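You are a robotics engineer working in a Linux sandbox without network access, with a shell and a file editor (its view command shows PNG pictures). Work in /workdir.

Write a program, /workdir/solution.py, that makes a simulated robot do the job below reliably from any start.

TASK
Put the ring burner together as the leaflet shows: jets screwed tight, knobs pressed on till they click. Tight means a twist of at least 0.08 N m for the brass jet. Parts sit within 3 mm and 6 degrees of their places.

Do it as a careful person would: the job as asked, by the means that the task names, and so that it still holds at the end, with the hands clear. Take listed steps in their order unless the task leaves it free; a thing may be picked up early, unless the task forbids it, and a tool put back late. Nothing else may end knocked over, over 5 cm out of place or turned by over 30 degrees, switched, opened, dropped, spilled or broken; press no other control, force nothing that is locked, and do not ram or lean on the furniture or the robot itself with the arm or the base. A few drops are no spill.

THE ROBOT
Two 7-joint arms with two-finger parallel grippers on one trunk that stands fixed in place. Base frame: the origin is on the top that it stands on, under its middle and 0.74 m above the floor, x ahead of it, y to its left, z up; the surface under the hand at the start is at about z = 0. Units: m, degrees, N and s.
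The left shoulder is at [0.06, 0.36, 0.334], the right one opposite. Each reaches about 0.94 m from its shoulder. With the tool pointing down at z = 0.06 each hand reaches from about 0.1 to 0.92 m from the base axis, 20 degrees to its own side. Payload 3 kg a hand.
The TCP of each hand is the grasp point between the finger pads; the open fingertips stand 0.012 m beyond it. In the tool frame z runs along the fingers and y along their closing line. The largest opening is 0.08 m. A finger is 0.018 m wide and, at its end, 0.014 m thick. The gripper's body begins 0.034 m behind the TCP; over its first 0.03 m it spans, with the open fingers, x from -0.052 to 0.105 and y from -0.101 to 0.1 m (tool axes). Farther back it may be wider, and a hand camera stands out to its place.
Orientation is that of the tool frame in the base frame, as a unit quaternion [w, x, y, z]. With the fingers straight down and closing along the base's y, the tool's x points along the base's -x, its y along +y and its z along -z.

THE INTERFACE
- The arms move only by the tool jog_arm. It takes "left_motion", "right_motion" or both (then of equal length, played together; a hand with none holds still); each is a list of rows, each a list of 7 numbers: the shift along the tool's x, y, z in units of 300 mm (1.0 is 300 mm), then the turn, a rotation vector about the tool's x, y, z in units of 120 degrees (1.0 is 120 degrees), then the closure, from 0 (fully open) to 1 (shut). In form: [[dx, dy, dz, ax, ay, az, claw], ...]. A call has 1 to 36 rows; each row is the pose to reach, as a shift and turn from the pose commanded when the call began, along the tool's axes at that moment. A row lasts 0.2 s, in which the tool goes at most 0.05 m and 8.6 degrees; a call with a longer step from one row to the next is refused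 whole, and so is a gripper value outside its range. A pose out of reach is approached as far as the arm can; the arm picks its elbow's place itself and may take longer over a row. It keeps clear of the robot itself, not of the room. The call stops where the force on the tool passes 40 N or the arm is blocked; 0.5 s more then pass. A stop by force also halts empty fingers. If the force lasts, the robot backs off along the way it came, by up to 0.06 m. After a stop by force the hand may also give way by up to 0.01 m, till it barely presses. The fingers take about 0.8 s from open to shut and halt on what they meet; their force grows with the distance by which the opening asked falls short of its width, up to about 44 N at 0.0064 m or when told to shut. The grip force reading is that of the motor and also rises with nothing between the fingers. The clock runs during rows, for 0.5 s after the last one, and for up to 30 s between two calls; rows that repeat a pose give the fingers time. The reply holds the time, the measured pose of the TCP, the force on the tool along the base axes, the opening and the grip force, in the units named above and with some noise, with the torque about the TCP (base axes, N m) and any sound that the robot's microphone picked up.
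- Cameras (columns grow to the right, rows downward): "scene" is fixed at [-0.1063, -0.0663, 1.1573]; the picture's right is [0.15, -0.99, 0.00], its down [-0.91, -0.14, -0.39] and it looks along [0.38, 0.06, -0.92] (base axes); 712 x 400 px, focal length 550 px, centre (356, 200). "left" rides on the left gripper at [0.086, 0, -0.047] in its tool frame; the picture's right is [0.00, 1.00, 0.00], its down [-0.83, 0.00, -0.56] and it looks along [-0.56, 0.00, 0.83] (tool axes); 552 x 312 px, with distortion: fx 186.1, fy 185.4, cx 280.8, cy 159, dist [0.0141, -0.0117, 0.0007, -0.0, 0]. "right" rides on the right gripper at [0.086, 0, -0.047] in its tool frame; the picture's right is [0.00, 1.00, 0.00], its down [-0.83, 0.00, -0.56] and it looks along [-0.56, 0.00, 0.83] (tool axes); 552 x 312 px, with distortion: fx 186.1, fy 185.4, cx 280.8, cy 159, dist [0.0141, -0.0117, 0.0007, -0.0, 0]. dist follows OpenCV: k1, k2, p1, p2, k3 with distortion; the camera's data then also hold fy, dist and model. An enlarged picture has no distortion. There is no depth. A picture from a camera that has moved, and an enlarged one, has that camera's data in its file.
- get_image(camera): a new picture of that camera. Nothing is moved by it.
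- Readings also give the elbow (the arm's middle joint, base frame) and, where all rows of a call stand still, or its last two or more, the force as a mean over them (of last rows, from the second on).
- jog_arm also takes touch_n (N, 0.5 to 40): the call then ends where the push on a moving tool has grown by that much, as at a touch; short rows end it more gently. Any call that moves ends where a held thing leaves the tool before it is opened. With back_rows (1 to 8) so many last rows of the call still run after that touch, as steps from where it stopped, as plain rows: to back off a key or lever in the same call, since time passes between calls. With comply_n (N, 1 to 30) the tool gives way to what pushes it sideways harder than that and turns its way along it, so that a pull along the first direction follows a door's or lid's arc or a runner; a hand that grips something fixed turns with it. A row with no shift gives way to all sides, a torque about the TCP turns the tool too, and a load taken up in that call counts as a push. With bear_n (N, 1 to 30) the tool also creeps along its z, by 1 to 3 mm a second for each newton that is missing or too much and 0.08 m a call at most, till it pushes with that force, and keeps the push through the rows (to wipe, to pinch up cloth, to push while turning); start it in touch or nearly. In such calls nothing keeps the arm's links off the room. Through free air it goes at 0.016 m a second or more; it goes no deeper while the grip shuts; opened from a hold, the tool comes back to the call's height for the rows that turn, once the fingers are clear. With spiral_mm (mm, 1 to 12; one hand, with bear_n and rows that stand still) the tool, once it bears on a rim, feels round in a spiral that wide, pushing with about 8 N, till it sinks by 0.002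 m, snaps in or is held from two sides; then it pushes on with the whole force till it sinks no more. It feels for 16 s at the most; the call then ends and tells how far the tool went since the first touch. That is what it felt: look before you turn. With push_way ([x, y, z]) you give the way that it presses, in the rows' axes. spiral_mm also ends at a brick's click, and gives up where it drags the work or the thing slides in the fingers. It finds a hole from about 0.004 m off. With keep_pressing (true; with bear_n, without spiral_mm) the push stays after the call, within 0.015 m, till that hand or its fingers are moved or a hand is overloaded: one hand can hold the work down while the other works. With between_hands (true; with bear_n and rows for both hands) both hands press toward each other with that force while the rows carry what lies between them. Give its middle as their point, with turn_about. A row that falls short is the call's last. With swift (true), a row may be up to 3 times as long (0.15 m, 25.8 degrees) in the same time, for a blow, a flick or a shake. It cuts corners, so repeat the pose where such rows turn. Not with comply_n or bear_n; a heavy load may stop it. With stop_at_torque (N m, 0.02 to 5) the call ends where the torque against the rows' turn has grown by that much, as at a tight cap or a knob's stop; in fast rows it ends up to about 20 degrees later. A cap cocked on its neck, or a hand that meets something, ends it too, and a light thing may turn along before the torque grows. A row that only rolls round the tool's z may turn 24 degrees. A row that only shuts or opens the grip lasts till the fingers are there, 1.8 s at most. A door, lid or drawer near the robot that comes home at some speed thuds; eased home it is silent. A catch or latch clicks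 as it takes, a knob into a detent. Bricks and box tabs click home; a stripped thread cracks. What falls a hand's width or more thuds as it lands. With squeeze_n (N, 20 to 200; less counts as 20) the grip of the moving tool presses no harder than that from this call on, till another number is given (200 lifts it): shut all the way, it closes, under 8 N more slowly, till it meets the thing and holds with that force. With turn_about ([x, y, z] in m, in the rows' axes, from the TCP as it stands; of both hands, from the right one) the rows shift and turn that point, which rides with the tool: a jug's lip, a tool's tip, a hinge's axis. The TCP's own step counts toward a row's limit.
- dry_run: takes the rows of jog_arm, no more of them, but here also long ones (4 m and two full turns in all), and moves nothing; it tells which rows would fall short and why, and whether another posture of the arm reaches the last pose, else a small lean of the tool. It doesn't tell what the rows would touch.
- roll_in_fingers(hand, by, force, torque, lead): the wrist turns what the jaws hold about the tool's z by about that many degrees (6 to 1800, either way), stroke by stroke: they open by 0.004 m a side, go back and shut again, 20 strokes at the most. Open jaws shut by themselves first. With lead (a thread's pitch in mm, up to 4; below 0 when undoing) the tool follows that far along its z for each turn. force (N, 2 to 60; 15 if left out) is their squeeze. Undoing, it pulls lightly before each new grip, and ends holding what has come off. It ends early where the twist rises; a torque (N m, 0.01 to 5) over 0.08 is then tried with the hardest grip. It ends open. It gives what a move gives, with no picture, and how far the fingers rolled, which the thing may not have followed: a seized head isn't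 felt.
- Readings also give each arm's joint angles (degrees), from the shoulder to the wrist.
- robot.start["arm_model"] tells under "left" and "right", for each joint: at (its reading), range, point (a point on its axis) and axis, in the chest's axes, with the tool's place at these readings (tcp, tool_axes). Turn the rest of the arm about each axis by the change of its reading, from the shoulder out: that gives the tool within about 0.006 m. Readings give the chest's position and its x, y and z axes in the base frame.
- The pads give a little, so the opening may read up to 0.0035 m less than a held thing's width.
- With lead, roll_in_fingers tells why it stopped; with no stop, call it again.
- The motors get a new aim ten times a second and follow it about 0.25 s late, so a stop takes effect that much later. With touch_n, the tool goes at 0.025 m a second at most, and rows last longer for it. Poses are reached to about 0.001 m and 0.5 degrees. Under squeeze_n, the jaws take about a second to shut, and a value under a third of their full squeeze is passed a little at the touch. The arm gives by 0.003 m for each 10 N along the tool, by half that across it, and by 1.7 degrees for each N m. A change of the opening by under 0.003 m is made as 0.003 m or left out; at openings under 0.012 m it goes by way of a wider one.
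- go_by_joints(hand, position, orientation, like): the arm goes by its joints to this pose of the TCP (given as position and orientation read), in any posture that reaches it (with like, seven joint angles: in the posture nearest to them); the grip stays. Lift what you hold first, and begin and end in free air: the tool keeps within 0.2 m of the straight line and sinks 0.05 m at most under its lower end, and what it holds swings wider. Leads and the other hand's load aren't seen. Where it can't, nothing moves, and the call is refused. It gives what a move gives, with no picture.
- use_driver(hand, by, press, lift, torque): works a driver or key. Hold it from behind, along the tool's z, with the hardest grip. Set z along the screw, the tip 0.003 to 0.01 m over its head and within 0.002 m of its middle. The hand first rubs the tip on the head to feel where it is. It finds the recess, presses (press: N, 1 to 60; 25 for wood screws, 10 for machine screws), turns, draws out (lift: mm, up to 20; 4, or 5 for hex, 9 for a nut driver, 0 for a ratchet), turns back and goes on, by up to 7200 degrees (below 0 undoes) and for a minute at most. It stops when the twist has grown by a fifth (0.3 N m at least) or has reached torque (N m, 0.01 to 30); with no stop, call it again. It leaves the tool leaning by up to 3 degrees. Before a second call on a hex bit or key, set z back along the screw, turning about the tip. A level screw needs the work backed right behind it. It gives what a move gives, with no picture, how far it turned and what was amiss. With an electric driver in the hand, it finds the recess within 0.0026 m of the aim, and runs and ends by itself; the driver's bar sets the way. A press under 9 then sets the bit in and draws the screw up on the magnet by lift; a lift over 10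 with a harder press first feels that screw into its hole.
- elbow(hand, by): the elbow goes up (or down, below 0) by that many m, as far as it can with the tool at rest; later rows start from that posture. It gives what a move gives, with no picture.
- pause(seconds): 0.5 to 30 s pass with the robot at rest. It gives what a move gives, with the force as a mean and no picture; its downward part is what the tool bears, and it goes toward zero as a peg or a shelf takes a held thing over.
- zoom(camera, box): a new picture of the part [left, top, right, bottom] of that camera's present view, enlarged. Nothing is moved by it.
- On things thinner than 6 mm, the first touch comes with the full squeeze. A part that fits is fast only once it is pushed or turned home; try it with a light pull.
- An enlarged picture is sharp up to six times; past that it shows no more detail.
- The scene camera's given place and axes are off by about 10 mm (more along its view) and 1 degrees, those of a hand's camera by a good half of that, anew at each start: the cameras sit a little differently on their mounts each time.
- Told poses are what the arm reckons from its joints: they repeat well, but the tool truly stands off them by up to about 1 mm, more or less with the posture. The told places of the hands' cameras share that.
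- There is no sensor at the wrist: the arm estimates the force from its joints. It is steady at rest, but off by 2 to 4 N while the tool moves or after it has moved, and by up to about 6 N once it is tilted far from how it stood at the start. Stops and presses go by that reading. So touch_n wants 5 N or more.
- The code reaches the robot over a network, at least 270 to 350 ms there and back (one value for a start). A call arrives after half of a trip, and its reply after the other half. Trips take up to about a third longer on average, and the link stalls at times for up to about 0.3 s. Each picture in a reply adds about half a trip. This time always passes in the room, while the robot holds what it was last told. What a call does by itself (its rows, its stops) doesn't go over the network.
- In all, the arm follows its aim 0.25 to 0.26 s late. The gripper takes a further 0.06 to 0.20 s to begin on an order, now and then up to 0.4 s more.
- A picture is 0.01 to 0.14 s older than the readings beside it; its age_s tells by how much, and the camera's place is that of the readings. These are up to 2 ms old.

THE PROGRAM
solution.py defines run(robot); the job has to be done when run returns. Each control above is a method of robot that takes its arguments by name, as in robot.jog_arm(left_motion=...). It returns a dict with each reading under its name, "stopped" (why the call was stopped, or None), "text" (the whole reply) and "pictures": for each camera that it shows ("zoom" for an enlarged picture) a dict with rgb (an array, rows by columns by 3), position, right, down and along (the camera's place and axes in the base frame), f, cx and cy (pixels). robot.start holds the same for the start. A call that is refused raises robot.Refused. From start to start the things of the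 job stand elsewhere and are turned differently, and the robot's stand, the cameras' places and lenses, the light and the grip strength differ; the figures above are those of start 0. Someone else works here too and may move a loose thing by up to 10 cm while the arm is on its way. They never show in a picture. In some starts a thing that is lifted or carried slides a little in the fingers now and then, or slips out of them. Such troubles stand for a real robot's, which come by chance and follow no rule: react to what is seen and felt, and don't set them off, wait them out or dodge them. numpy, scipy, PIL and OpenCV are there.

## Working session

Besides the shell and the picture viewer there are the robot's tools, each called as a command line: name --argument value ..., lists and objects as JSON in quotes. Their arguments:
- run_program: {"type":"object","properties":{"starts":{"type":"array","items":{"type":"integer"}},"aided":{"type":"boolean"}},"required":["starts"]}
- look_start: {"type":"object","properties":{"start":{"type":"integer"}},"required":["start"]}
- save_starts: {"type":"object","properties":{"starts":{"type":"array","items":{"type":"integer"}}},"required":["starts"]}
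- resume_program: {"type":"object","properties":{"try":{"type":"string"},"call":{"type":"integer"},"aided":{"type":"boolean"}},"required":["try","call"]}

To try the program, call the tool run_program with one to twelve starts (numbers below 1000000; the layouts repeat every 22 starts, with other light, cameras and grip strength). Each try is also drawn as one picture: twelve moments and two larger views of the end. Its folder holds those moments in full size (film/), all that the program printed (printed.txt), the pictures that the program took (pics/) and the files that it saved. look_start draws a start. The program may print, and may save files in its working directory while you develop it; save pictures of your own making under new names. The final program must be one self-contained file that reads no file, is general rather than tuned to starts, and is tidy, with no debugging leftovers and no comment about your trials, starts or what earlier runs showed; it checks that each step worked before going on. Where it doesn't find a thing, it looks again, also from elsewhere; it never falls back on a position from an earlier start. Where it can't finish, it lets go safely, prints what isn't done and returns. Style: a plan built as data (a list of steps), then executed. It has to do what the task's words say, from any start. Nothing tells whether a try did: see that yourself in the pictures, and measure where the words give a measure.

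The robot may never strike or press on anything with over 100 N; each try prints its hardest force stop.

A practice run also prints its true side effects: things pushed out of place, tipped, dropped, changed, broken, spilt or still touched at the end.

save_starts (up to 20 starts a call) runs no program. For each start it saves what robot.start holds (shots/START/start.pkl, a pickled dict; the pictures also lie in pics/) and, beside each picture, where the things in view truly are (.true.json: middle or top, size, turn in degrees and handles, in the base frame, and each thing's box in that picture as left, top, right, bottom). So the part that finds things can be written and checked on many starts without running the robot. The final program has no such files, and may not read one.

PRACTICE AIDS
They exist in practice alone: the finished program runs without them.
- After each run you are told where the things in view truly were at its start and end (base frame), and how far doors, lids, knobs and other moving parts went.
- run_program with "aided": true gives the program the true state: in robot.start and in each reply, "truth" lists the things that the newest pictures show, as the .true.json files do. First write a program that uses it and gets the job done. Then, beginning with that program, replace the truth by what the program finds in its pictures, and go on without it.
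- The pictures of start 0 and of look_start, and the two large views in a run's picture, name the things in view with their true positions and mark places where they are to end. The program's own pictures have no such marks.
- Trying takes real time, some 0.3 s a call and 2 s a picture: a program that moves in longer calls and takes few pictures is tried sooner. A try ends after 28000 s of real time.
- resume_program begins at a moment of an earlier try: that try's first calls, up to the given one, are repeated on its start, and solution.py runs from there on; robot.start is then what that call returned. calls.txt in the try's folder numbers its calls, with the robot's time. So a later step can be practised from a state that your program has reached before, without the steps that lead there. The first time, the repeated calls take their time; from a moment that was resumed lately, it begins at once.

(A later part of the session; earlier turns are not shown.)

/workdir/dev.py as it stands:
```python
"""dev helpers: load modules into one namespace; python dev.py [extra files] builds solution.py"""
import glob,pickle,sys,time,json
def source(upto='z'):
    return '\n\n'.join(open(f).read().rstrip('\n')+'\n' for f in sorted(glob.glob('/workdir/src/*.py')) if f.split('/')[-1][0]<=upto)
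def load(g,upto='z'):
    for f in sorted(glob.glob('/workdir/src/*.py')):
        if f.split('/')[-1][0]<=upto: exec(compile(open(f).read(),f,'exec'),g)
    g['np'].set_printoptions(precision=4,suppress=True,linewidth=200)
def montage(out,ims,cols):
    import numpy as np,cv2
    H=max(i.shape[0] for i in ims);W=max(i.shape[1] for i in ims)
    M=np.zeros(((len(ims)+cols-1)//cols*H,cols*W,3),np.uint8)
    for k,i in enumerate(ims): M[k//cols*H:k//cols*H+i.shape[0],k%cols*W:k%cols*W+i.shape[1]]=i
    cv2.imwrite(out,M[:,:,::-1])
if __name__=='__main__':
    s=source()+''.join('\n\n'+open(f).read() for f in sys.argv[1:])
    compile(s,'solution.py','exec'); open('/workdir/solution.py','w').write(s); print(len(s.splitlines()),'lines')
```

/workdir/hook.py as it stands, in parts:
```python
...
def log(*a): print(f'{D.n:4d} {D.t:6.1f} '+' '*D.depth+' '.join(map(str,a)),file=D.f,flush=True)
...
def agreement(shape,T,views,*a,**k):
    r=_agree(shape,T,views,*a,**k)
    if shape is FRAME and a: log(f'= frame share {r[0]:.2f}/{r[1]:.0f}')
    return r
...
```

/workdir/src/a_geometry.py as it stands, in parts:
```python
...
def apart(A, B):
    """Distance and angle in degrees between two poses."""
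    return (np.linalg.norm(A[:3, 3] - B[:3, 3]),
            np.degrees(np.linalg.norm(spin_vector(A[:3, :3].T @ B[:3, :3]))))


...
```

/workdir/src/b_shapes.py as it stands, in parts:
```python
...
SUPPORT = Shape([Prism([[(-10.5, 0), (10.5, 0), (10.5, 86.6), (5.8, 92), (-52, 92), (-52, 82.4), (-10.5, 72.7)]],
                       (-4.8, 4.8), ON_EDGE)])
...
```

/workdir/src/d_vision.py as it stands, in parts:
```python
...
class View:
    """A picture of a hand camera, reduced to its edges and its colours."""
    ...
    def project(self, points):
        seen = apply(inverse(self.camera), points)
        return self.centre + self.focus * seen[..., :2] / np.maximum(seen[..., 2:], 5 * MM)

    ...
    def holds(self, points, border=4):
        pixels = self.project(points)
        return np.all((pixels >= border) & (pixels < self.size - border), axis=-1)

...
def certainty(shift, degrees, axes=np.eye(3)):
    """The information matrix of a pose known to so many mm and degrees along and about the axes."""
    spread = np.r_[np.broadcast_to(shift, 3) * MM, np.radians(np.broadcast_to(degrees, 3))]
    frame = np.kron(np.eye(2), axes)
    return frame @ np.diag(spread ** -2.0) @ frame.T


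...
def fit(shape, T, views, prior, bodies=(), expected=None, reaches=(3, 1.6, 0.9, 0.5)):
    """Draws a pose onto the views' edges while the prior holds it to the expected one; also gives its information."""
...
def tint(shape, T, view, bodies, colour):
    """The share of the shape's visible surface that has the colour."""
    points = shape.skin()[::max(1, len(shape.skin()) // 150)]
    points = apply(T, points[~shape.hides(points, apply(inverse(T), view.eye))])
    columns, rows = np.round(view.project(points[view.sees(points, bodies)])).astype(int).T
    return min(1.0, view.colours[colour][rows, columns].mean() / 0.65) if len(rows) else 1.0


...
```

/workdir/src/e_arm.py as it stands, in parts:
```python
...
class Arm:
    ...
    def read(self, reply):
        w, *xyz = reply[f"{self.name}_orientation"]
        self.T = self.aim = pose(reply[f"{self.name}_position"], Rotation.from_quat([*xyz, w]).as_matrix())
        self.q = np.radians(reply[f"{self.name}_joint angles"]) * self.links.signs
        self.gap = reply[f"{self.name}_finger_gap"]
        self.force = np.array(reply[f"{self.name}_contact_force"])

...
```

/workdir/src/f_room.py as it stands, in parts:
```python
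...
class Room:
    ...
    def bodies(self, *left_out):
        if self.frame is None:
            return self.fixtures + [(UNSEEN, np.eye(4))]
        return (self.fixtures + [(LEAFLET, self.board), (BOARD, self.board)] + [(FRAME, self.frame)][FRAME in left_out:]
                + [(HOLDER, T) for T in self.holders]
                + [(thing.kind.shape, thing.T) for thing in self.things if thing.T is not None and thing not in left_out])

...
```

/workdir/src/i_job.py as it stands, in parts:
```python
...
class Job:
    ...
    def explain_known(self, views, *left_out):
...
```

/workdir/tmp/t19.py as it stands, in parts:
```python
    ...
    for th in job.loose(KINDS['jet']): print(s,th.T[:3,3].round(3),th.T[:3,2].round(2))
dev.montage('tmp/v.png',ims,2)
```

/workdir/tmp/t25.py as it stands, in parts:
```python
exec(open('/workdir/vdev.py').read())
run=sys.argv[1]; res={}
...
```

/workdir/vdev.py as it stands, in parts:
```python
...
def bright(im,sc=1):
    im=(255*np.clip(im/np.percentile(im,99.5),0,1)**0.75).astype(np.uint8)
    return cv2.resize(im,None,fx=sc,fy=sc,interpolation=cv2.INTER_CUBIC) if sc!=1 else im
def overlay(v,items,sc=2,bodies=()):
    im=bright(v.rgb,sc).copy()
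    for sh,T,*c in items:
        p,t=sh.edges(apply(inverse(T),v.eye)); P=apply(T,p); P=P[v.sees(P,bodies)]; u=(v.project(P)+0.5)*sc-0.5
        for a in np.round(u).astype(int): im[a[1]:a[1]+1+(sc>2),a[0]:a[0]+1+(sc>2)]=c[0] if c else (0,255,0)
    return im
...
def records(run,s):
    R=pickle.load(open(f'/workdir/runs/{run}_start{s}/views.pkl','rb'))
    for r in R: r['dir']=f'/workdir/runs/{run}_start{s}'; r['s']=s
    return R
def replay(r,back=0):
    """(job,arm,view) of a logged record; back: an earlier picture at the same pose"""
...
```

```bash
cd /workdir && W=200 ./lg 018 23 540 670 | head -70; sed -n 1,5p runs/018_start23/calls.txt; ls runs/018_start23/pics | sed -n '1,4p;$p'; ls runs/018_start23/pics | wc -l
```

```text
540 1183.1 = frame share 0.46/604
540 1183.1 = seat off (-0.3 0.2 0.6)
541 1186.3 . jog_ l 1 (301.1 -214.4 172.0) t1 F [-2, -1, -2] g10.0 
543 1188.5 . jog_ l 4 (301.1 -215.0 152.8) t1 F [0, 0, -2] g10.0 
543 1188.5 > lower pan support 1
544 1193.1 . jog_ l 19 {'bear_n': 10, 'push_way': [0.01, -0.0, 1.0]} (301.3 -215.5 122.7) t0 F [-1, 1, 8] g10.0 
544 1193.1 > let_go
545 1195.4 . jog_ l 1 (301.3 -215.4 122.7) t0 F [1, 0, 0] g17.0 
546 1197.0 . jog_ l 4 (301.0 -215.2 139.9) t0 F [1, -1, -2] g17.0 
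547 1198.8 . jog_ l 5 (301.3 -215.7 184.4) t0 F [1, -2, -1] g17.0 
547 1198.8 > check pan support 1
549 1198.8 = frame share 0.48/603
549 1198.8 = seat off (0.0 0.1 0.6)
550 1198.8 = check (-0.1 -0.8 0.7) (301.0 -215.1 45.7) t0.6 err (-0.5 0.3 0.6) true tilt 0
550 1198.8 > fit_part pan support 2
550 1198.8 = plan right cost 11.4 final (285.3 -545.3 90.5) tilt -15 gap 20 q [-15, -15, -22, 165, -22, 43, -198]
551 1208.1 . go_b l (513.4 72.0 375.4) t8 F [1, -2, -1] g17.0 q54,-8,-21,123,-2,57,85 off2 
552 1210.2 . go_b l (559.0 526.7 354.7) t7 F [0, -1, 0] g17.0 q30,-12,-47,126,-8,56,42 off3 
553 1212.2 . go_b l (250.9 838.0 292.9) t3 F [0, -1, -2] g17.0 q11,-15,-77,128,-14,56,-1 off2 
554 1213.7 . jog_ r 1 (251.9 -838.8 292.4) t2 F [-1, 0, 1] g20.3 
555 1219.4 . go_b r (299.4 -544.4 184.1) t15 F [0, -1, 1] g20.3 q-14,-23,-21,164,-22,52,-198 off1 
556 1221.0 . jog_ r 4 (299.2 -544.2 143.1) t15 F [0, 1, 2] g20.3 
557 1221.0 = spot (291.4 -544.5 9.9) t0.6 err (0.1 -0.4 -0.3) true tilt 0
557 1221.0 > grasp
558 1223.1 . jog_ r 1 (305.5 -543.3 143.3) t15 F [-2, -1, 0] g20.3 
560 1226.4 . jog_ r 11 {'touch_n': 10} (292.0 -543.9 89.9) t15 F [0, 0, 2] g20.3 
561 1227.7 . jog_ r 1 (291.8 -543.7 89.9) t14 F [0, 0, 2] g10.0 
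562 1229.7 . jog_ r 6 (291.8 -544.0 124.5) t15 F [0, 0, -2] g10.0 
562 1229.7 > bring pan support 2
563 1232.0 . jog_ r 7 (291.7 -544.2 250.5) t15 F [-2, 0, -3] g10.0 
564 1235.2 . go_b r (370.8 -443.3 279.1) t15 F [0, 1, 0] g0.0 q-7,-31,-12,155,4,66,-141 off229 the held thing left the tool; the commanded pose is now the measured one heard: thud the held thing left 
564 1235.2 ! the pan support slipped out of the fingers
564 1235.2 ! the pan support slipped out of the fingers
564 1235.2 > fit_part pan support 2
564 1235.2 > take_stock
565 1239.5 . go_b r (251.8 -838.5 292.5) t3 F [1, 1, 0] g0.0 q13,-17,-79,128,-17,56,1 off1 
566 1241.9 . jog_ l 1 (252.5 838.8 292.8) t3 F [0, -2, -2] g80.0 
567 1245.2 . go_b l (310.9 599.9 292.6) t15 F [1, 0, -1] g80.0 q-40,-26,1,150,-10,68,-35 off2 
572 1250.7 . go_b l (310.5 99.4 292.2) t15 F [1, -2, -1] g80.0 q46,-24,-4,148,9,67,38 off0 
577 1254.9 . go_b l (311.2 -140.8 292.2) t15 F [1, 0, -2] g80.0 q42,9,18,113,11,67,55 off1 
582 1260.3 . go_b l (597.2 391.0 346.5) t2 F [1, 0, 0] g80.0 q29,-4,-32,120,-3,61,28 off2 
583 1262.6 . go_b l (251.7 836.9 292.3) t2 F [1, 0, -1] g80.0 q10,-15,-76,128,-14,55,-1 off2 
584 1264.4 . jog_ r 1 (252.1 -838.6 292.4) t2 F [0, 0, 0] g80.0 
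585 1267.7 . go_b r (310.9 -599.8 292.6) t15 F [0, -1, 1] g80.0 q-40,-26,1,149,-10,69,-35 off2 
590 1273.1 . go_b r (239.5 -48.5 276.3) t30 F [0, -1, 0] g80.0 q41,-13,25,138,-8,81,-23 off1 
595 1278.0 . go_b r (311.0 139.9 292.3) t15 F [-1, -1, 0] g80.0 q37,9,24,113,10,66,56 off5 
599 1278.0 > follow_frame
599 1278.0 = frame moved False (380.3 -134.4 10.0) t0.0
600 1308.1 . go_b r (596.1 -391.9 345.6) t2 F [0, 0, 1] g80.0 q24,-4,-27,121,-3,61,28 off0 
601 1311.3 . go_b r (252.9 -838.3 291.9) t2 F [0, 1, 0] g80.0 q12,-17,-78,128,-17,56,1 off1 
602 1314.9 . go_b l (310.0 531.2 296.4) t30 F [1, -1, -2] g80.0 q-34,-29,-12,151,16,79,40 off0 
607 1320.0 . go_b l (309.3 188.5 295.8) t30 F [0, -1, -1] g80.0 q34,-29,12,152,-16,79,-40 off0 
612 1324.7 . go_b l (310.2 -50.7 296.4) t30 F [2, -1, -1] g80.0 q93,8,-30,113,-10,87,-25 off5 
617 1329.2 . go_b l (558.9 411.4 326.6) t13 F [2, 0, -1] g80.0 q52,-4,-54,121,-13,72,-13 off0 
618 1332.1 . go_b l (252.8 838.5 292.1) t2 F [-1, -2, -2] g80.0 q13,-17,-79,128,-17,56,1 off1 
619 1336.8 . go_b r (309.6 -691.4 296.4) t30 F [-1, 0, 2] g80.0 q-86,-5,25,128,16,84,23 off2 
624 1341.1 . go_b r (309.4 -470.4 296.0) t30 F [0, -1, 1] g80.0 q-44,-37,4,158,25,81,40 off1 
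629 1346.5 . go_b r (309.6 -149.1 296.4) t30 F [0, -2, 0] g80.0 q40,-23,11,146,-16,80,-36 off1 
634 1379.0 . go_b r (474.6 -446.3 314.3) t9 F [-1, 1, 0] g80.0 q26,-19,-33,137,-16,68,-18 off0 
635 1381.3 . go_b r (251.0 -839.1 292.9) t3 F [-1, 1, 0] g80.0 q13,-17,-79,128,-17,56,1 off1 
636 1385.5 . go_b l (420.1 509.0 276.8) t30 F [1, 1, 0] g80.0 q-21,-26,8,157,-36,48,-79 off1 
641 1389.9 . go_b l (420.2 288.6 276.3) t30 F [0, 0, -2] g80.0 q28,-20,-4,149,-31,68,-50 off0 
646 1394.7 . go_b l (419.3 68.9 276.2) t30 F [0, 0, 0] g80.0 q76,2,-29,124,-20,78,-35 off17 
651 1398.9 . go_b l (535.0 485.2 307.9) t13 F [0, -1, -2] g80.0 q41,-6,-51,126,-17,67,-18 off3 
652 1400.7 . go_b l (251.3 838.9 292.6) t3 F [1, -1, -1] g80.0 q13,-18,-79,128,-17,56,1 off2 
653 1404.1 . go_b r (419.8 -489.1 276.3) t30 F [0, -1, 1] g80.0 q-16,-27,7,157,-36,50,-77 off1 
658 1408.6 . go_b r (420.3 -269.1 276.5) t30 F [-1, -1, 0] g80.0 q32,-19,-6,147,-30,69,-47 off1 
663 1413.2 . go_b r (420.0 -49.6 276.6) t30 F [-1, 0, -1] g80.0 q51,4,-3,120,-20,79,-34 off9 
667 1413.2 < cpu take_stock 97
667 1413.2 = plan right cost 14.8 final (291.7 -496.7 89.9) tilt -15 gap 20 q [3, -20, -34, 167, -25, 46, -187]
1 3.2 s go_by_joints
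2 6.1 s go_by_joints
3 6.4 s zoom
4 7.0 s zoom
5 7.5 s zoom
000_left.json
000_left.png
000_right.json
000_right.png
999_zoom.png
1718
```

```bash
cd /workdir && cat >> vdev.py <<'EOF'

import re
def run_views(run,s,first,last):
    """(job, views) of the zooms between two calls of a run; the room is that of the last record before"""
    R=records(run,s); r=[x for x in R if x['n']<first][-1]; job,_,_=replay(r); room=job.room
    for a in room.arms:
        a.mount=[x for x in R if x['hand']==a.name][0]['mount']; a.held=None
    d=r['dir']; zs=[int(l.split()[0]) for l in open(d+'/calls.txt') if 'zoom' in l]
    fs=sorted(glob.glob(d+'/pics/*_zoom.json'),key=lambda f:int(f.split('/')[-1].split('_')[0]))
    qs={}
    for l in open(d+'/log.txt'):
        m=re.match(r'\s*(\d+)\s+\S+\s+\. go_b (\w).* q(\S+) off',l)
        if m: qs[int(m[1])]=(m[2],np.radians([float(x) for x in m[3].split(',')]))
    V=[]
    for n,f in zip(zs,fs):
        if first<=n<=last:
            h,q=qs[max(k for k in qs if k<n)]; a=room.arms[h=='r']; a.q=q*a.links.signs; a.gap=0.08
            p=json.load(open(f)); p['rgb']=cv2.imread(f[:-4]+'png')[:,:,::-1].copy(); v=View(p,a); v.rgb=p['rgb']; v.n=n; V.append(v)
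    return job,V
EOF
cat > tmp/t26.py <<'EOF'
exec(open('/workdir/vdev.py').read())
job,V=run_views('018',23,565,667)
P=np.array([0.343,-0.391,0.021]); ims=[]
for v in V:
    if v.holds(P,20):
        c=v.project(P).astype(int); im=cv2.copyMakeBorder(bright(v.rgb),150,150,150,150,0)[c[1]:c[1]+300,c[0]:c[0]+300].copy()
        m=cv2.copyMakeBorder(v.colours['black'].astype(np.uint8)*255,150,150,150,150,0)[c[1]:c[1]+300,c[0]:c[0]+300]
        cv2.putText(im,str(v.n),(4,14),0,0.5,(255,255,0)); ims+= [im,np.dstack([m]*3)]
dev.montage('tmp/v.png',ims[:16],4)
EOF
python tmp/t26.py
```

```text
(no output)
```

View /workdir/tmp/v.png

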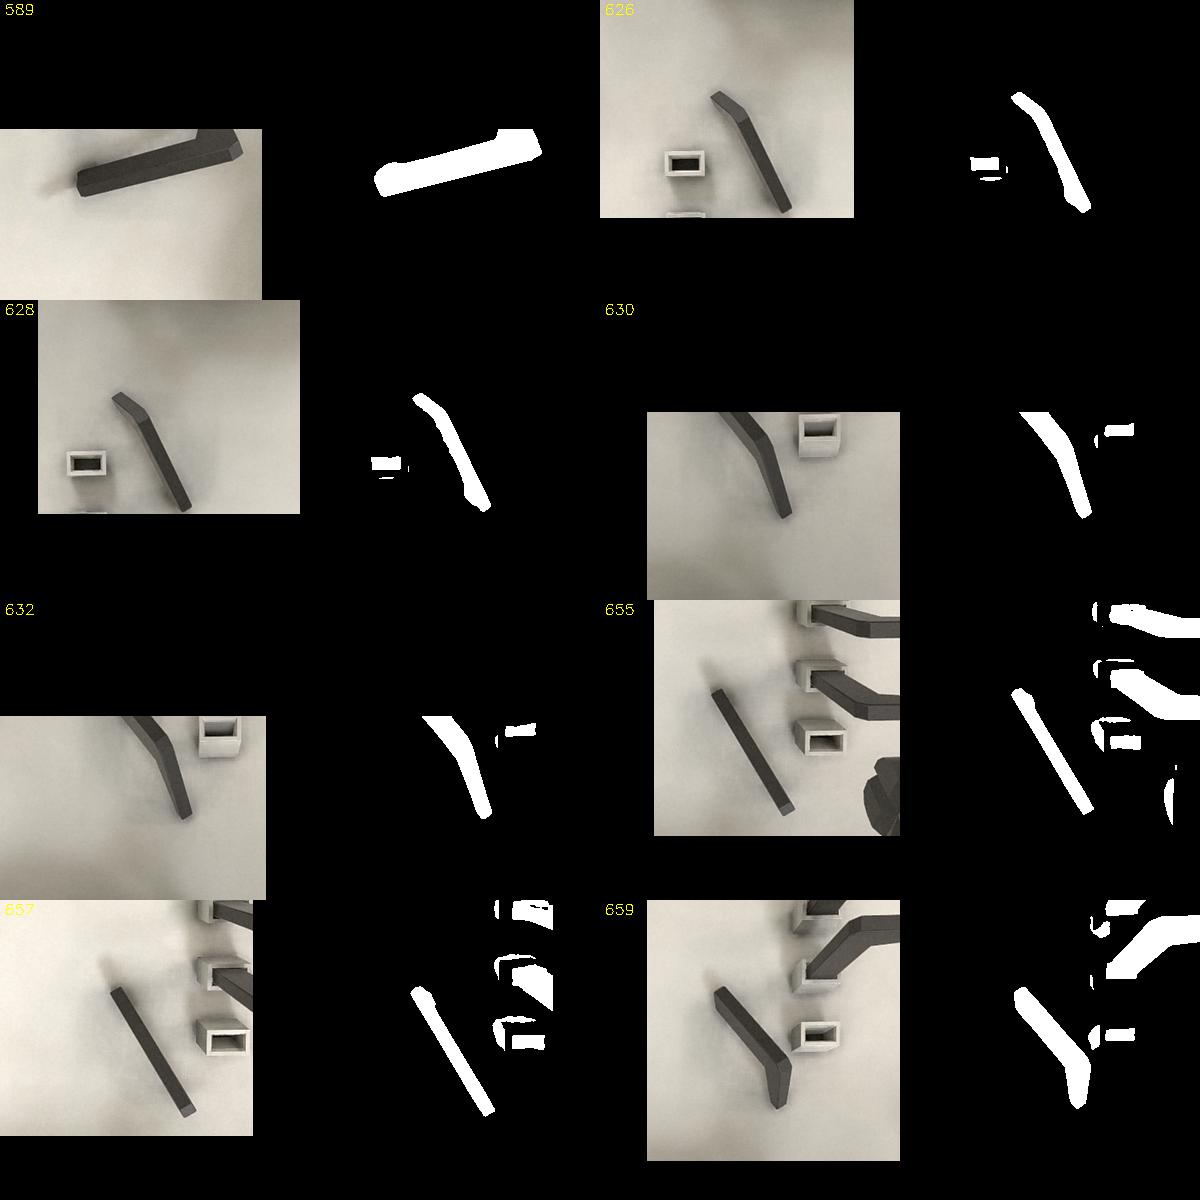

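```bash
cd /workdir && cat tmp/t22.py; cat tmp/t16.py; cat plan.sh; grep -l "slipped" runs/018*/printed.txt | wc -l; grep -h "slipped" runs/01[5-8]*/printed.txt | sort | uniq -c | sort -rn
```

```text
exec(open('/workdir/vdev.py').read())
run=sys.argv[1]
for s in map(int,sys.argv[2:]):
    r=records(run,s)[0]; fy=r['frame'][1,3]
    print(s,len(r['things']),' | '.join(f"({T[0,3]*1000:.0f} {(T[1,3]-fy)*1000:.0f} {T[2,3]*1000:.0f}) t{angle(T[:3,2],Z):.0f} y{np.degrees(np.arctan2(T[1,0],T[0,0])):.0f}" for k,T,f in r['things'] if k=='pan support' and T is not None))
exec(open('/workdir/vdev.py').read())
def world(s):
    r,arms,V,tr,Fs=calibrated(s,['none']); job=Job(r,build_plan()); room=job.room; room.arms=list(arms.values()); room.board=room.frame=blend(*Fs.values(),[.5])[0]
    for a in room.arms: a.q=Room.parked(a); a.T=a.aim=a.links.tool(a.q)
    for name,Ts in pickle.load(open(f'data/found{s}.pkl','rb')).items():
        for T in Ts:
            room.things.append(Thing(KINDS[name],T))
            if name=='pan support': room.holders.append(resting(HOLDER, swing(T[:3, 2], Z) @ T[:3, :3], np.r_[T[:2, 3], BOARD_TOP]))
    return job,room
def go(room,m,held=None):
    """checks the route; returns number of stops"""
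    arm=m.arm; o=room.other(arm); r=''
    if room.passage(o).route(room.passage(o).raised(o.q),Room.parked(o)) is None: r='NOPARK'
    o.q=Room.parked(o); o.T=o.links.tool(o.q); P=room.passage(arm); q0=P.raised(arm.q); st=P.route(q0,m.q); r=r or (('VIA' if P.route(q0,Room.parked(arm)) and P.route(Room.parked(arm),m.q) else 'NOROUTE') if st is None else len(st))
    arm.q=m.q; arm.T=arm.aim=arm.links.tool(m.q); return r
if __name__=='__main__':
  for s in map(int,sys.argv[1:]):
    job,room=world(s); t0=time.time(); out=[]
    for step in job.plan.values():
        t=time.time(); txt=''
        for k in range(5):
            things=job.loose(step.kind); m,th=job.taking(things)
            if m is None:
                o=job.in_the_way(things); txt+=f' BLOCKED at {things[0].T[:3,3].round(3)} t{angle(things[0].T[:3,2],Z):.0f} by {o and o.kind.name}'
                if o is None: th=things[0]; break
                m,th=job.taking([o])
            arm=m.arm; arm.gap=m.gap; r=go(room,m); arm.held,arm.held_at,arm.held_width=th,m.held_at,m.width; arm.gap=m.width; T0=th.T; th.T=None
            txt+=f' {arm.name[0]}{m.cost:.0f}'+(f'/t{angle(m.final[:3,2],-Z):.0f}' if m.final[2,2]>-.99 else '')+(f' R{r}' if r!=1 else '')+(' SWEEP' if m.gap-m.width>.019 else '')
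            m2=job.seating(arm) if th.kind is step.kind else None
            if m2: r=go(room,m2); txt+=(f' R{r}' if r!=1 else ''); arm.held=None; break
            m2,aim=job.planner(th.kind).parking(arm,True); forced=0
            if not m2: txt+=' NOPLACE'; arm.held=None; break
            r=go(room,m2); txt+=f' down{aim}{"!"*forced}'+(f' R{r}' if r!=1 else ''); th.T=come_to_rest(th.kind,m2.final@arm.held_at,aim); arm.held=None
        th.T=job.seat(step); th.fitted=True; job.done[step.name]=th
        out.append(f'{step.kind.name[-7:]}{txt}'+(f' {time.time()-t:.0f}s' if time.time()-t>25 else ''))
    print('==',s,f'{time.time()-t0:.0f}s','|'.join(out),flush=True)
#!/bin/bash
# plan.sh "starts a" "starts b"
export OMP_NUM_THREADS=1 OPENBLAS_NUM_THREADS=1
timeout ${T:-570} python tmp/t16.py $1 > tmp/o1 2>&1 &
timeout ${T:-570} python tmp/t16.py $2 > tmp/o2 2>&1; wait
cat tmp/o1 tmp/o2 | sed 's/ R[23]//g'
3
      3 The left knob needs another go: the knob slipped out of the fingers.
      3 The left jet needs another go: the jet slipped out of the fingers.
      2 The right collar needs another go: the collar slipped out of the fingers.
      1 The right tube needs another go: the tube slipped out of the fingers.
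      1 The right jet needs another go: the jet slipped out of the fingers.
      1 The pan support 2 needs another go: the pan support slipped out of the fingers.
      1 The left tube needs another go: the tube slipped out of the fingers.
      1 The flame cap needs another go: the flame cap slipped out of the fingers.
      1 The cup needs another go: the cup slipped out of the fingers.
```

```bash
cd /workdir && cat > tmp/t27.py <<'EOF'
exec(open('/workdir/vdev.py').read())
# all support spots: share of the tight fit at the expected pose
for s in range(22,33):
    R=records('018',s); out=[]
    first=[T for k,T,f in R[0]['things'] if k=='pan support']
    for r in R:
        if r['tag']=='spot' and r['kind']=='pan support' and r['pose'] is not None:
            job,arm,v=replay(r); room=job.room
            th=[t for t in room.things if t.T is not None and np.allclose(t.T,r['pose'])][0]
            E=min(first,key=lambda T:abs(T[1,3]-r['pose'][1,3])); job.explain_known([v],th); b=room.bodies(th)
            a0=agreement(SUPPORT,E,[v],b,'black')
            T=fit(SUPPORT,E,[v],certainty((1,1,0.5),(0.4,0.4,1)),b)[0]; a1=agreement(SUPPORT,T,[v],b,'black')
            a2=agreement(SUPPORT,r['pose'],[v],b,'black')
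            out.append(f"{r['n']}: E {a0[0]:.2f} tight {a1[0]:.2f}/{a1[1]:.0f}/{a1[2]:.2f} d{((T[:3,3]-E[:3,3])*1000).round(1)} | got {a2[0]:.2f}/{a2[1]:.0f} d{((r['pose'][:3,3]-E[:3,3])*1000).round(1)} {apart(E,r['pose'])[1]:.0f}")
    print(s,'\n   '.join(out),flush=True)
EOF
python tmp/t27.py
```

```text
22 755: E 0.05 tight 0.47/63/0.85 d[ 1.7 -0.9  0.2] | got 0.44/63 d[ 3.3 -0.4  0.2] 1
   780: E 0.12 tight 0.49/63/0.85 d[ 1.9 -0.7  0.3] | got 0.48/63 d[ 3.5 -0.6  0.7] 1
   805: E 0.16 tight 0.45/63/0.85 d[ 1.8 -0.3  0.4] | got 0.43/63 d[ 3.7 -0.1  1.1] 1
   832: E 0.30 tight 0.89/34/0.65 d[ 0.3 -0.6  0.8] | got 0.13/62 d[ 1.4 -0.   0.1] 178
   836: E 0.16 tight 0.16/62/0.83 d[ 1.  -0.4  0.1] | got 0.07/76 d[11.   0.2  1.1] 1
   841: E 0.17 tight 0.11/62/0.84 d[ 0.  -0.5  0. ] | got 0.20/132 d[-34.5  -3.6  -0.1] 87
   882: E 0.34 tight 0.71/51/1.00 d[ 0.1 -0.6  0.6] | got 0.71/51 d[ 0.1 -0.1  0.6] 1
23 529: E 0.11 tight 0.50/63/0.85 d[0.8 0.7 0.3] | got 0.54/64 d[-1.1  0.5 -0.7] 1
   557: E 0.57 tight 0.66/94/0.88 d[-1.1 -0.4  0.4] | got 0.65/94 d[-0.5 -0.5  0.8] 1
   671: E 0.74 tight 0.72/90/0.84 d[0.5 0.7 0.3] | got 0.71/92 d[2.  0.8 0.9] 1
   696: E 0.37 tight 0.49/93/0.87 d[-0.2 -0.7 -0.6] | got 0.47/90 d[-1.8 -0.8 -0.7] 1
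24 534: E 0.62 tight 0.63/60/0.85 d[1.2 0.2 0.3] | got 0.62/60 d[1.5 0.3 0.6] 0
   562: E 0.54 tight 0.63/64/0.85 d[1.5 0.4 0.2] | got 0.66/64 d[2.2 0.4 0.5] 1
   594: E 0.00 tight 0.00/0/0.00 d[0. 0. 0.] | got 0.00/0 d[2.1 0.4 0.9] 1
   619: E 0.00 tight 0.00/0/0.00 d[ 0.  0. -0.] | got 0.00/0 d[2.  2.4 0.3] 1
25 577: E 0.00 tight 0.00/24/0.16 d[-0.  0. -0.] | got 0.00/24 d[-0.3 -0.4 -0.3] 0
   606: E -0.00 tight -0.00/71/0.50 d[-0.  0. -0.] | got -0.00/70 d[ 1.2  2.1 -0.6] 1
   631: E 0.00 tight 0.00/0/0.00 d[0. 0. 0.] | got 0.00/0 d[-1.2  1.1 -0.5] 1
   661: E 0.00 tight 0.00/84/0.59 d[ 0. -0.  0.] | got 0.00/84 d[-1.4 -2.4 -0.4] 2
26 654: E 0.84 tight 0.68/45/1.00 d[-0.2  0.2  0.1] | got 0.67/45 d[ 0.2 -0.4  0.1] 0
   658: E 0.65 tight 0.80/59/0.85 d[1.  0.1 0.2] | got 0.77/60 d[0.5 0.1 0. ] 1
   684: E 0.63 tight 0.69/63/0.85 d[ 1.3 -0.5 -0. ] | got 0.66/63 d[ 2.  -0.7  0.3] 1
   716: E 0.69 tight 0.72/64/0.84 d[1.3 0.3 0.5] | got 0.64/64 d[2.4 0.3 0.9] 1
   776: E 0.61 tight 0.58/63/0.84 d[1.3 0.2 0.3] | got 0.58/63 d[2.6 0.1 0.8] 1
27 566: E 0.28 tight 0.42/64/0.87 d[-1.1 -0.8  0.6] | got 0.45/64 d[-0.9 -1.1  0.7] 0
   595: E 0.52 tight 0.56/94/0.87 d[ 1.5  1.  -0.3] | got 0.53/94 d[ 2.1  1.  -0. ] 1
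   621: E 0.36 tight 0.61/66/0.83 d[ 0.9  2.2 -0.2] | got 0.65/66 d[ 1.8  2.2 -0.1] 1
   646: E 0.41 tight 0.42/61/0.82 d[1.  0.3 0.4] | got 0.39/61 d[2.  0.1 0.7] 0
28 584: E 0.38 tight 0.57/93/0.88 d[0.2 0.2 0.1] | got 0.59/93 d[0.6 0.2 0.1] 0
   609: E 0.46 tight 0.46/94/0.88 d[0.4 0.1 0.2] | got 0.33/95 d[-38.6   0.2   0.6] 179
   613: E 0.46 tight 0.46/94/0.88 d[0.4 0.1 0.2] | got 0.54/93 d[ 1.2 -0.4  0.6] 1
   617: E 0.46 tight 0.46/94/0.88 d[0.4 0.1 0.2] | got 0.44/93 d[1.9 0.2 0.8] 1
   642: E 0.37 tight 0.40/93/0.88 d[0.4 0.6 0.2] | got 0.38/93 d[1.3 0.7 0.4] 1
   670: E 0.29 tight 0.28/63/0.84 d[ 0.9 -0.5  0.4] | got 0.21/101 d[-36.3  -0.5   0.1] 11
   674: E 0.77 tight 0.63/41/0.84 d[-0.2 -0.4  0.7] | got 0.69/41 d[ 1.6 -0.6 -0.1] 1
   676: E 0.70 tight 0.70/50/1.00 d[-0.6 -0.1  0.8] | got 0.08/78 d[-21.9  -0.9   0. ] 171
   680: E 0.28 tight 0.34/63/0.85 d[ 0.9 -0.7  0.5] | got 0.10/60 d[-44.2  -0.7   0.9] 180
   684: E 0.80 tight 0.89/39/0.80 d[-0.2 -0.1  0.9] | got 0.84/39 d[-0.6 -0.5  1.1] 0
   688: E 0.67 tight 0.77/51/1.00 d[-0.3 -0.2  0.8] | got 0.07/77 d[-21.7  -0.7   0. ] 172
   692: E 0.73 tight 0.82/50/1.00 d[-0.5 -0.2  0.5] | got 0.71/51 d[-46.2  -0.4   1.1] 180
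   696: E 0.73 tight 0.82/50/1.00 d[-0.5 -0.2  0.5] | got 0.60/50 d[ 0.7 -0.7  0.9] 0
   698: E 0.73 tight 0.82/50/1.00 d[-0.5 -0.2  0.5] | got 0.79/50 d[-0.7 -0.7  0.6] 1
29 534: E 0.28 tight 0.27/91/0.88 d[1.9 0.6 0.6] | got 0.46/93 d[-0.3 -1.6 -0.1] 1
   563: E 0.51 tight 0.75/65/0.84 d[1.  1.6 0.1] | got 0.70/65 d[1.4 1.7 0.3] 1
   589: E 0.58 tight 0.66/64/0.85 d[ 1.5 -0.5  0.1] | got 0.66/64 d[ 2.2 -0.5  0.4] 1
   614: E 0.37 tight 0.27/91/0.85 d[ 0.8 -0.1  0.4] | got 0.32/61 d[ 2.3 -0.5 -0. ] 0
30 528: E 0.70 tight 0.62/85/0.95 d[-0.  -0.4 -0.1] | got 0.62/85 d[-0.  -0.4 -0.1] 0
   558: E 0.32 tight 0.66/88/0.81 d[ 0.8  2.7 -0.5] | got 0.65/88 d[ 1.2  2.7 -0.3] 1
   589: E 0.56 tight 0.70/82/0.96 d[0.1 0.4 0. ] | got 0.70/82 d[0.2 0.5 0. ] 0
   618: E 0.44 tight 0.36/90/0.85 d[-0.4  0.1 -0.2] | got 0.36/90 d[-1.1  0.1 -0.4] 1
31 568: E 0.41 tight 0.59/64/0.85 d[0.5 0.8 0.1] | got 0.55/93 d[ 1.3 -0.5  0.5] 2
   593: E 0.23 tight 0.49/93/0.87 d[ 0.9 -0.6  0. ] | got 0.45/93 d[ 1.4 -0.5  0.3] 2
   618: E 0.21 tight 0.45/94/0.88 d[ 1.2 -0.6 -0.1] | got 0.44/94 d[ 1.9 -0.6  0.2] 2
   645: E 0.05 tight 0.17/61/0.84 d[-0.2 -1.3  0.1] | got 0.18/61 d[-1.3 -1.4 -0.4] 1
32 564: E 0.70 tight 0.78/87/0.90 d[0.8 0.7 0.5] | got 0.77/87 d[1.5 0.7 1.1] 0
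   590: E 0.58 tight 0.64/65/0.83 d[1.8 0.2 0.2] | got 0.61/65 d[2.8 0.1 0.6] 1
   620: E 0.63 tight 0.66/94/0.87 d[1.  0.5 0.3] | got 0.64/94 d[1.8 0.6 0.7] 0
   645: E 0.81 tight 0.77/69/0.83 d[1.1 0.3 0.5] | got 0.74/94 d[1.6 0.5 0.7] 0
```

```bash
cd /workdir && cat > tmp/t28.py <<'EOF'
exec(open('/workdir/vdev.py').read())
ims=[]
for s,n in (22,836),(31,645),(28,670):
    R=records('018',s); first=[T for k,T,f in R[0]['things'] if k=='pan support']
    r=[r for r in R if r['n']==n and r['tag']=='spot'][0]
    job,arm,v=replay(r); room=job.room
    th=[t for t in room.things if t.T is not None and np.allclose(t.T,r['pose'])][0]
    E=min(first,key=lambda T:abs(T[1,3]-r['pose'][1,3])); job.explain_known([v],th); b=room.bodies(th)
    T=fit(SUPPORT,E,[v],certainty((1,1,0.5),(0.4,0.4,1)),b)[0]
    print(agreement(SUPPORT,T,[v],b),tint(SUPPORT,T,v,b,'black'))
    m=np.dstack([v.colours['black'].astype(np.uint8)*128]*3); e=np.round(v.edgels).astype(int); m[e[:,1],e[:,0]]=(255*v.weights[:,None]*(1,1,0)).astype(np.uint8)
    ims+=[overlay(v,[(SUPPORT,T)],1),m]
dev.montage('tmp/v.png',ims,2)
EOF
python tmp/t28.py
```

```text
(np.float64(0.3570194371229915), np.float64(61.522315784485315), np.float64(0.8305084745762712)) 0.45248868778280543
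(np.float64(0.39960790018720654), np.float64(61.03090438814368), np.float64(0.8389830508474576)) 0.42232277526395173
(np.float64(0.46287354634375877), np.float64(63.02461321064484), np.float64(0.8389830508474576)) 0.6089743589743589
```

View /workdir/tmp/v.png

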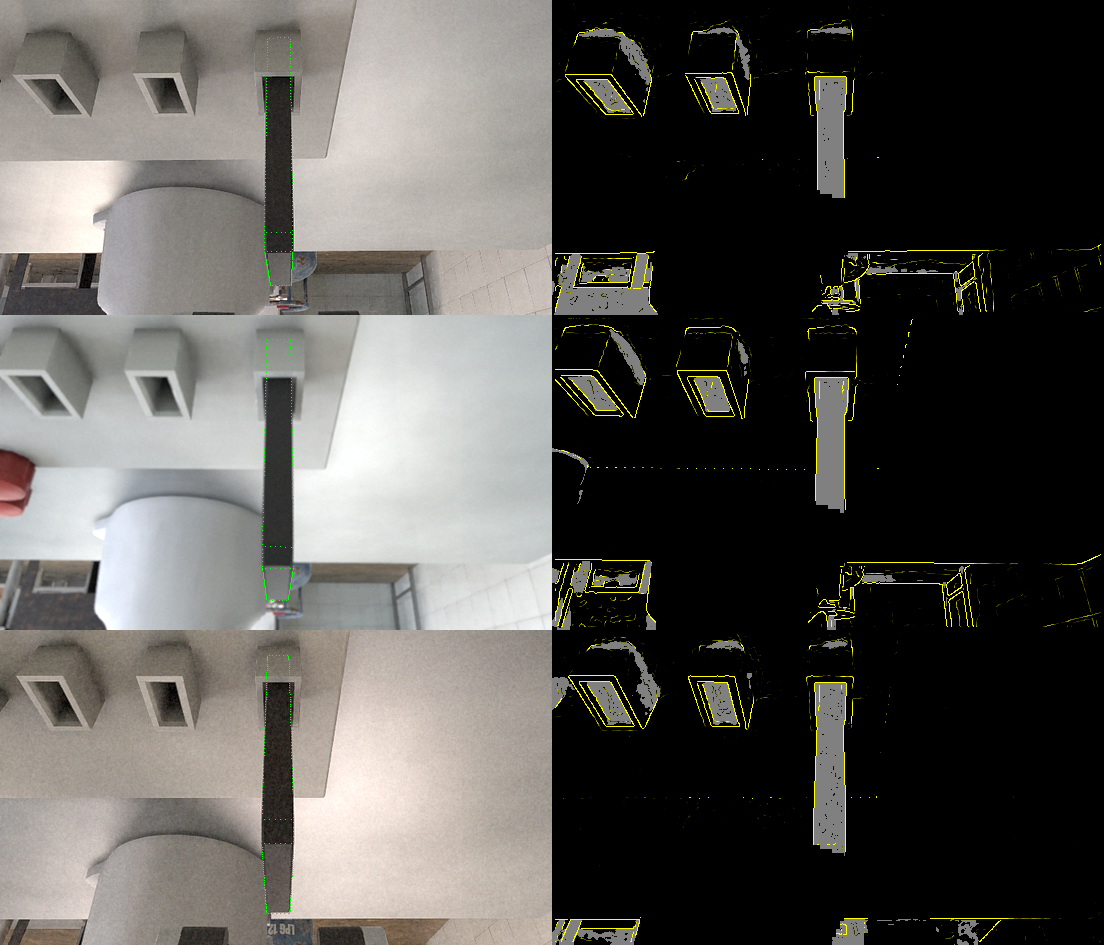

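```bash
cd /workdir && grep -v "is in place" runs/018_start31/printed.txt | cut -c1-220; n=$(grep -n "could not\|can't reach\|meet the robot" runs/018_start31/log.txt | head -1 | cut -d: -f1); sed -n "$((n-45)),$((n+40))p" runs/018_start31/log.txt | sed 's/  */ /g' | cut -c1-230 | grep -v "> measure\|> spot\|> taking"
```

```text
The left tube needs another go: the left arm did not arrive (out of reach).
The left tube needs another go: the left arm did not arrive (out of reach).
The left tube needs another go: the left arm did not arrive (out of reach).
The left tube needs another go: the left arm did not arrive (out of reach).
The left tube needs another go: the left arm did not arrive (out of reach).
The left tube needs another go: the left arm did not arrive (out of reach).
The left tube needs another go: the left arm did not arrive (out of reach).
The left tube needs another go: the left arm did not arrive (out of reach).
GIVEN UP left tube the left tube could not be fitted
Not done: left tube.
real 2509 cpu 207 sim 1601 calls 732
 280 744.9 . jog_ r 1 (380.4 -102.1 72.4) t0 F [0, 1, 0] g42.6 
 281 746.6 . jog_ r 4 (379.9 -102.9 91.1) t1 F [0, 0, 1] g42.6 
 282 748.5 . jog_ r 5 (380.5 -102.6 137.1) t1 F [0, 1, 1] g42.6 
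 282 748.5 > check right tube
 284 748.5 = frame share 0.53/592
 284 748.5 = seat off (-0.5 -0.4 -0.3)
 285 748.5 = check (0.1 0.6 0.2) (379.2 -101.8 30.2) t1.3 err (-1.8 0.5 -0.5) true tilt 0
 285 748.5 > fit_part left tube
 285 748.5 = plan right cost 116.7 final (155.2 191.6 24.4) tilt 44 gap 46 q [49, 44, 20, 101, 24, 66, 41]
 286 756.1 . jog_ r 3 (380.1 -102.7 182.2) t1 F [1, 0, 0] g42.6 
 287 757.7 . jog_ r 1 (380.2 -102.7 182.0) t0 F [1, 0, 0] g45.4 
 288 761.1 . go_b r (191.8 198.7 185.3) t44 F [-1, -2, 2] g45.4 q48,31,21,102,26,76,45 off0 
 289 764.0 . jog_ r 10 (192.0 198.5 64.4) t43 F [0, -1, 1] g45.4 
 290 764.0 = spot (170.3 194.9 25.2) t91.7 err (0.4 1.7 5.2) true tilt 94
 290 764.0 > grasp
 291 766.5 . jog_ r 1 (193.2 199.2 69.1) t43 F [-1, -1, 0] g45.4 
 293 770.1 . jog_ r 12 {'touch_n': 10} (155.6 191.8 28.8) t43 F [-1, 0, 1] g45.4 
 294 772.1 . jog_ r 1 (156.1 192.5 29.7) t43 F [-2, 0, 4] g35.2 
 295 774.1 . jog_ r 6 (155.8 192.4 64.5) t43 F [-2, -1, 0] g35.2 
 295 774.1 > bring left tube
 295 774.1 > set_down
 296 774.1 = held (-16.2 0.4 -2.4) [40.8 0. 40.2] err (-1.9 -0.2 -0.5) true tilt 91
 297 780.9 . jog_ r 13 (277.4 179.8 71.5) t45 F [-2, -1, 1] g35.2 
 298 780.9 = held (-16.1 0.6 -2.8) [40.8 0.1 40.2] err (-1.5 0.4 -0.7) true tilt 90
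 299 784.4 . jog_ r 6 {'touch_n': 10} (278.2 179.7 44.5) t45 F [-2, -1, 1] g35.2 
 300 786.0 . jog_ r 4 {'touch_n': 10} (278.3 179.9 41.5) t45 F [-1, 0, 0] g35.2 
 300 786.0 > let_go
 301 787.3 . jog_ r 1 (278.3 179.7 41.4) t45 F [-1, 0, 2] g48.3 
 302 788.9 . jog_ r 4 (293.8 179.4 56.9) t45 F [-1, -1, 1] g48.3 
 303 790.8 . jog_ r 5 (294.0 179.7 98.9) t45 F [-1, -1, 0] g48.3 
 304 790.8 = spot (290.2 179.0 31.9) t93.9 err (-1.0 -0.6 0.8) true tilt 94
 304 790.8 = plan left cost 23.2 final (245.3 181.0 36.3) tilt 64 gap 46 q [-11, -88, -121, 160, 118, -28, -65]
 305 795.0 . jog_ r 5 (293.4 179.3 184.9) t45 F [-1, 0, 1] g48.3 
 306 798.3 . go_b r (512.9 -362.0 196.0) t18 F [1, 0, 1] g48.3 q27,5,-26,132,1,61,15 off1 
 307 800.9 . go_b r (251.3 -837.8 292.9) t3 F [1, 1, 1] g48.3 q10,-15,-76,128,-15,56,-1 off2 
 308 802.2 . jog_ l 1 (251.8 838.7 292.7) t3 F [-2, 1, -2] g46.1 
 309 805.7 . go_b l (415.5 312.4 496.9) t81 F [-2, 0, -5] g46.1 q-6,-65,4,165,-102,6,26 off2 
 310 809.2 . go_b l (220.4 151.7 195.3) t64 F [-1, 0, -6] g46.1 q8,-83,88,164,-136,-28,49 off1 
 311 811.4 . jog_ l 11 (206.0 170.2 114.7) t64 F [-2, 0, -3] g46.1 left hand out of reach, approached as far as the arm can: row 7 (row 7: the arm would meet the robot's body; short by 0.016 m and 0.0 degrees)
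 311 811.4 ! the left arm did not arrive (out of reach)
 311 811.4 < cpu fit_part 10
 311 811.4 > fit_part left tube
 311 811.4 = plan left cost 27.4 final (245.3 181.0 36.3) tilt 64 gap 46 q [-11, -88, -121, 160, 118, -28, -65]
 312 814.1 . jog_ l 5 (205.7 170.9 195.8) t64 F [-1, 2, -5] g46.1 
 313 815.5 . go_b l (220.3 151.0 195.6) t64 F [-3, 0, -5] g46.1 q8,-82,88,164,-137,-28,49 off0 
 314 817.9 . jog_ l 11 (205.8 170.6 115.1) t64 F [-1, 1, -3] g46.1 left hand out of reach, approached as far as the arm can: row 7 (row 7: the arm would meet the robot's body; short by 0.016 m and 0.0 degrees)
 314 817.9 ! the left arm did not arrive (out of reach)
 314 817.9 > fit_part left tube
 314 817.9 = plan left cost 33.4 final (245.3 181.0 36.3) tilt 64 gap 46 q [-11, -88, -121, 160, 118, -28, -65]
 315 820.7 . jog_ l 5 (205.7 170.7 194.9) t64 F [0, 2, -6] g46.1 
 316 822.0 . go_b l (220.2 151.6 196.1) t64 F [-3, 2, -3] g46.1 q8,-82,88,164,-137,-28,49 off0 
 317 824.2 . jog_ l 11 (206.0 170.3 115.0) t64 F [-3, -1, -4] g46.1 left hand out of reach, approached as far as the arm can: row 7 (row 7: the arm would meet the robot's body; short by 0.016 m and 0.0 degrees)
 317 824.2 ! the left arm did not arrive (out of reach)
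 317 824.2 > fit_part left tube
 317 824.2 = plan left cost 39.4 final (245.3 181.0 36.3) tilt 64 gap 46 q [-11, -88, -121, 160, 118, -28, -65]
 318 827.2 . jog_ l 5 (205.6 170.9 195.1) t64 F [-2, 1, -4] g46.1 
 319 828.5 . go_b l (220.9 151.2 195.3) t64 F [-4, 1, -5] g46.1 q8,-82,88,164,-137,-28,49 off0 
 320 830.8 . jog_ l 11 (205.7 170.2 114.9) t64 F [-3, 1, -3] g46.1 left hand out of reach, approached as far as the arm can: row 7 (row 7: the arm would meet the robot's body; short by 0.016 m and 0.0 degrees)
 320 830.8 ! the left arm did not arrive (out of reach)
 320 830.8 > fit_part left tube
 320 830.8 = plan left cost 45.4 final (245.3 181.0 36.3) tilt 64 gap 46 q [-11, -88, -121, 160, 118, -28, -65]
 321 833.7 . jog_ l 5 (206.2 171.0 195.5) t64 F [-1, -2, -4] g46.1 
 322 835.1 . go_b l (220.5 151.3 195.7) t64 F [-5, 2, -4] g46.1 q8,-82,88,164,-137,-28,49 off0 
 323 837.4 . jog_ l 11 (206.2 170.4 114.7) t64 F [-1, 1, -4] g46.1 left hand out of reach, approached as far as the arm can: row 7 (row 7: the arm would meet the robot's body; short by 0.016 m and 0.0 degrees)
 323 837.4 ! the left arm did not arrive (out of reach)
 323 837.4 > fit_part left tube
 323 837.4 = plan left cost 51.4 final (245.3 181.0 36.3) tilt 64 gap 46 q [-11, -88, -121, 160, 118, -28, -65]
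 324 840.7 . jog_ l 5 (205.9 171.0 196.0) t64 F [-1, 0, -6] g46.1 
 325 842.1 . go_b l (220.9 150.9 195.6) t64 F [-2, 2, -6] g46.1 q7,-82,88,164,-137,-28,49 off0 
 326 844.4 . jog_ l 11 (206.2 170.6 114.9) t64 F [-2, 2, -3] g46.1 left hand out of reach, approached as far as the arm can: row 7 (row 7: the arm would meet the robot's body; short by 0.016 m and 0.0 degrees)
 326 844.4 ! the left arm did not arrive (out of reach)
 326 844.4 > fit_part left tube
 326 844.4 = plan left cost 57.4 final (245.3 181.0 36.3) tilt 64 gap 46 q [-11, -88, -121, 160, 118, -28, -65]
```

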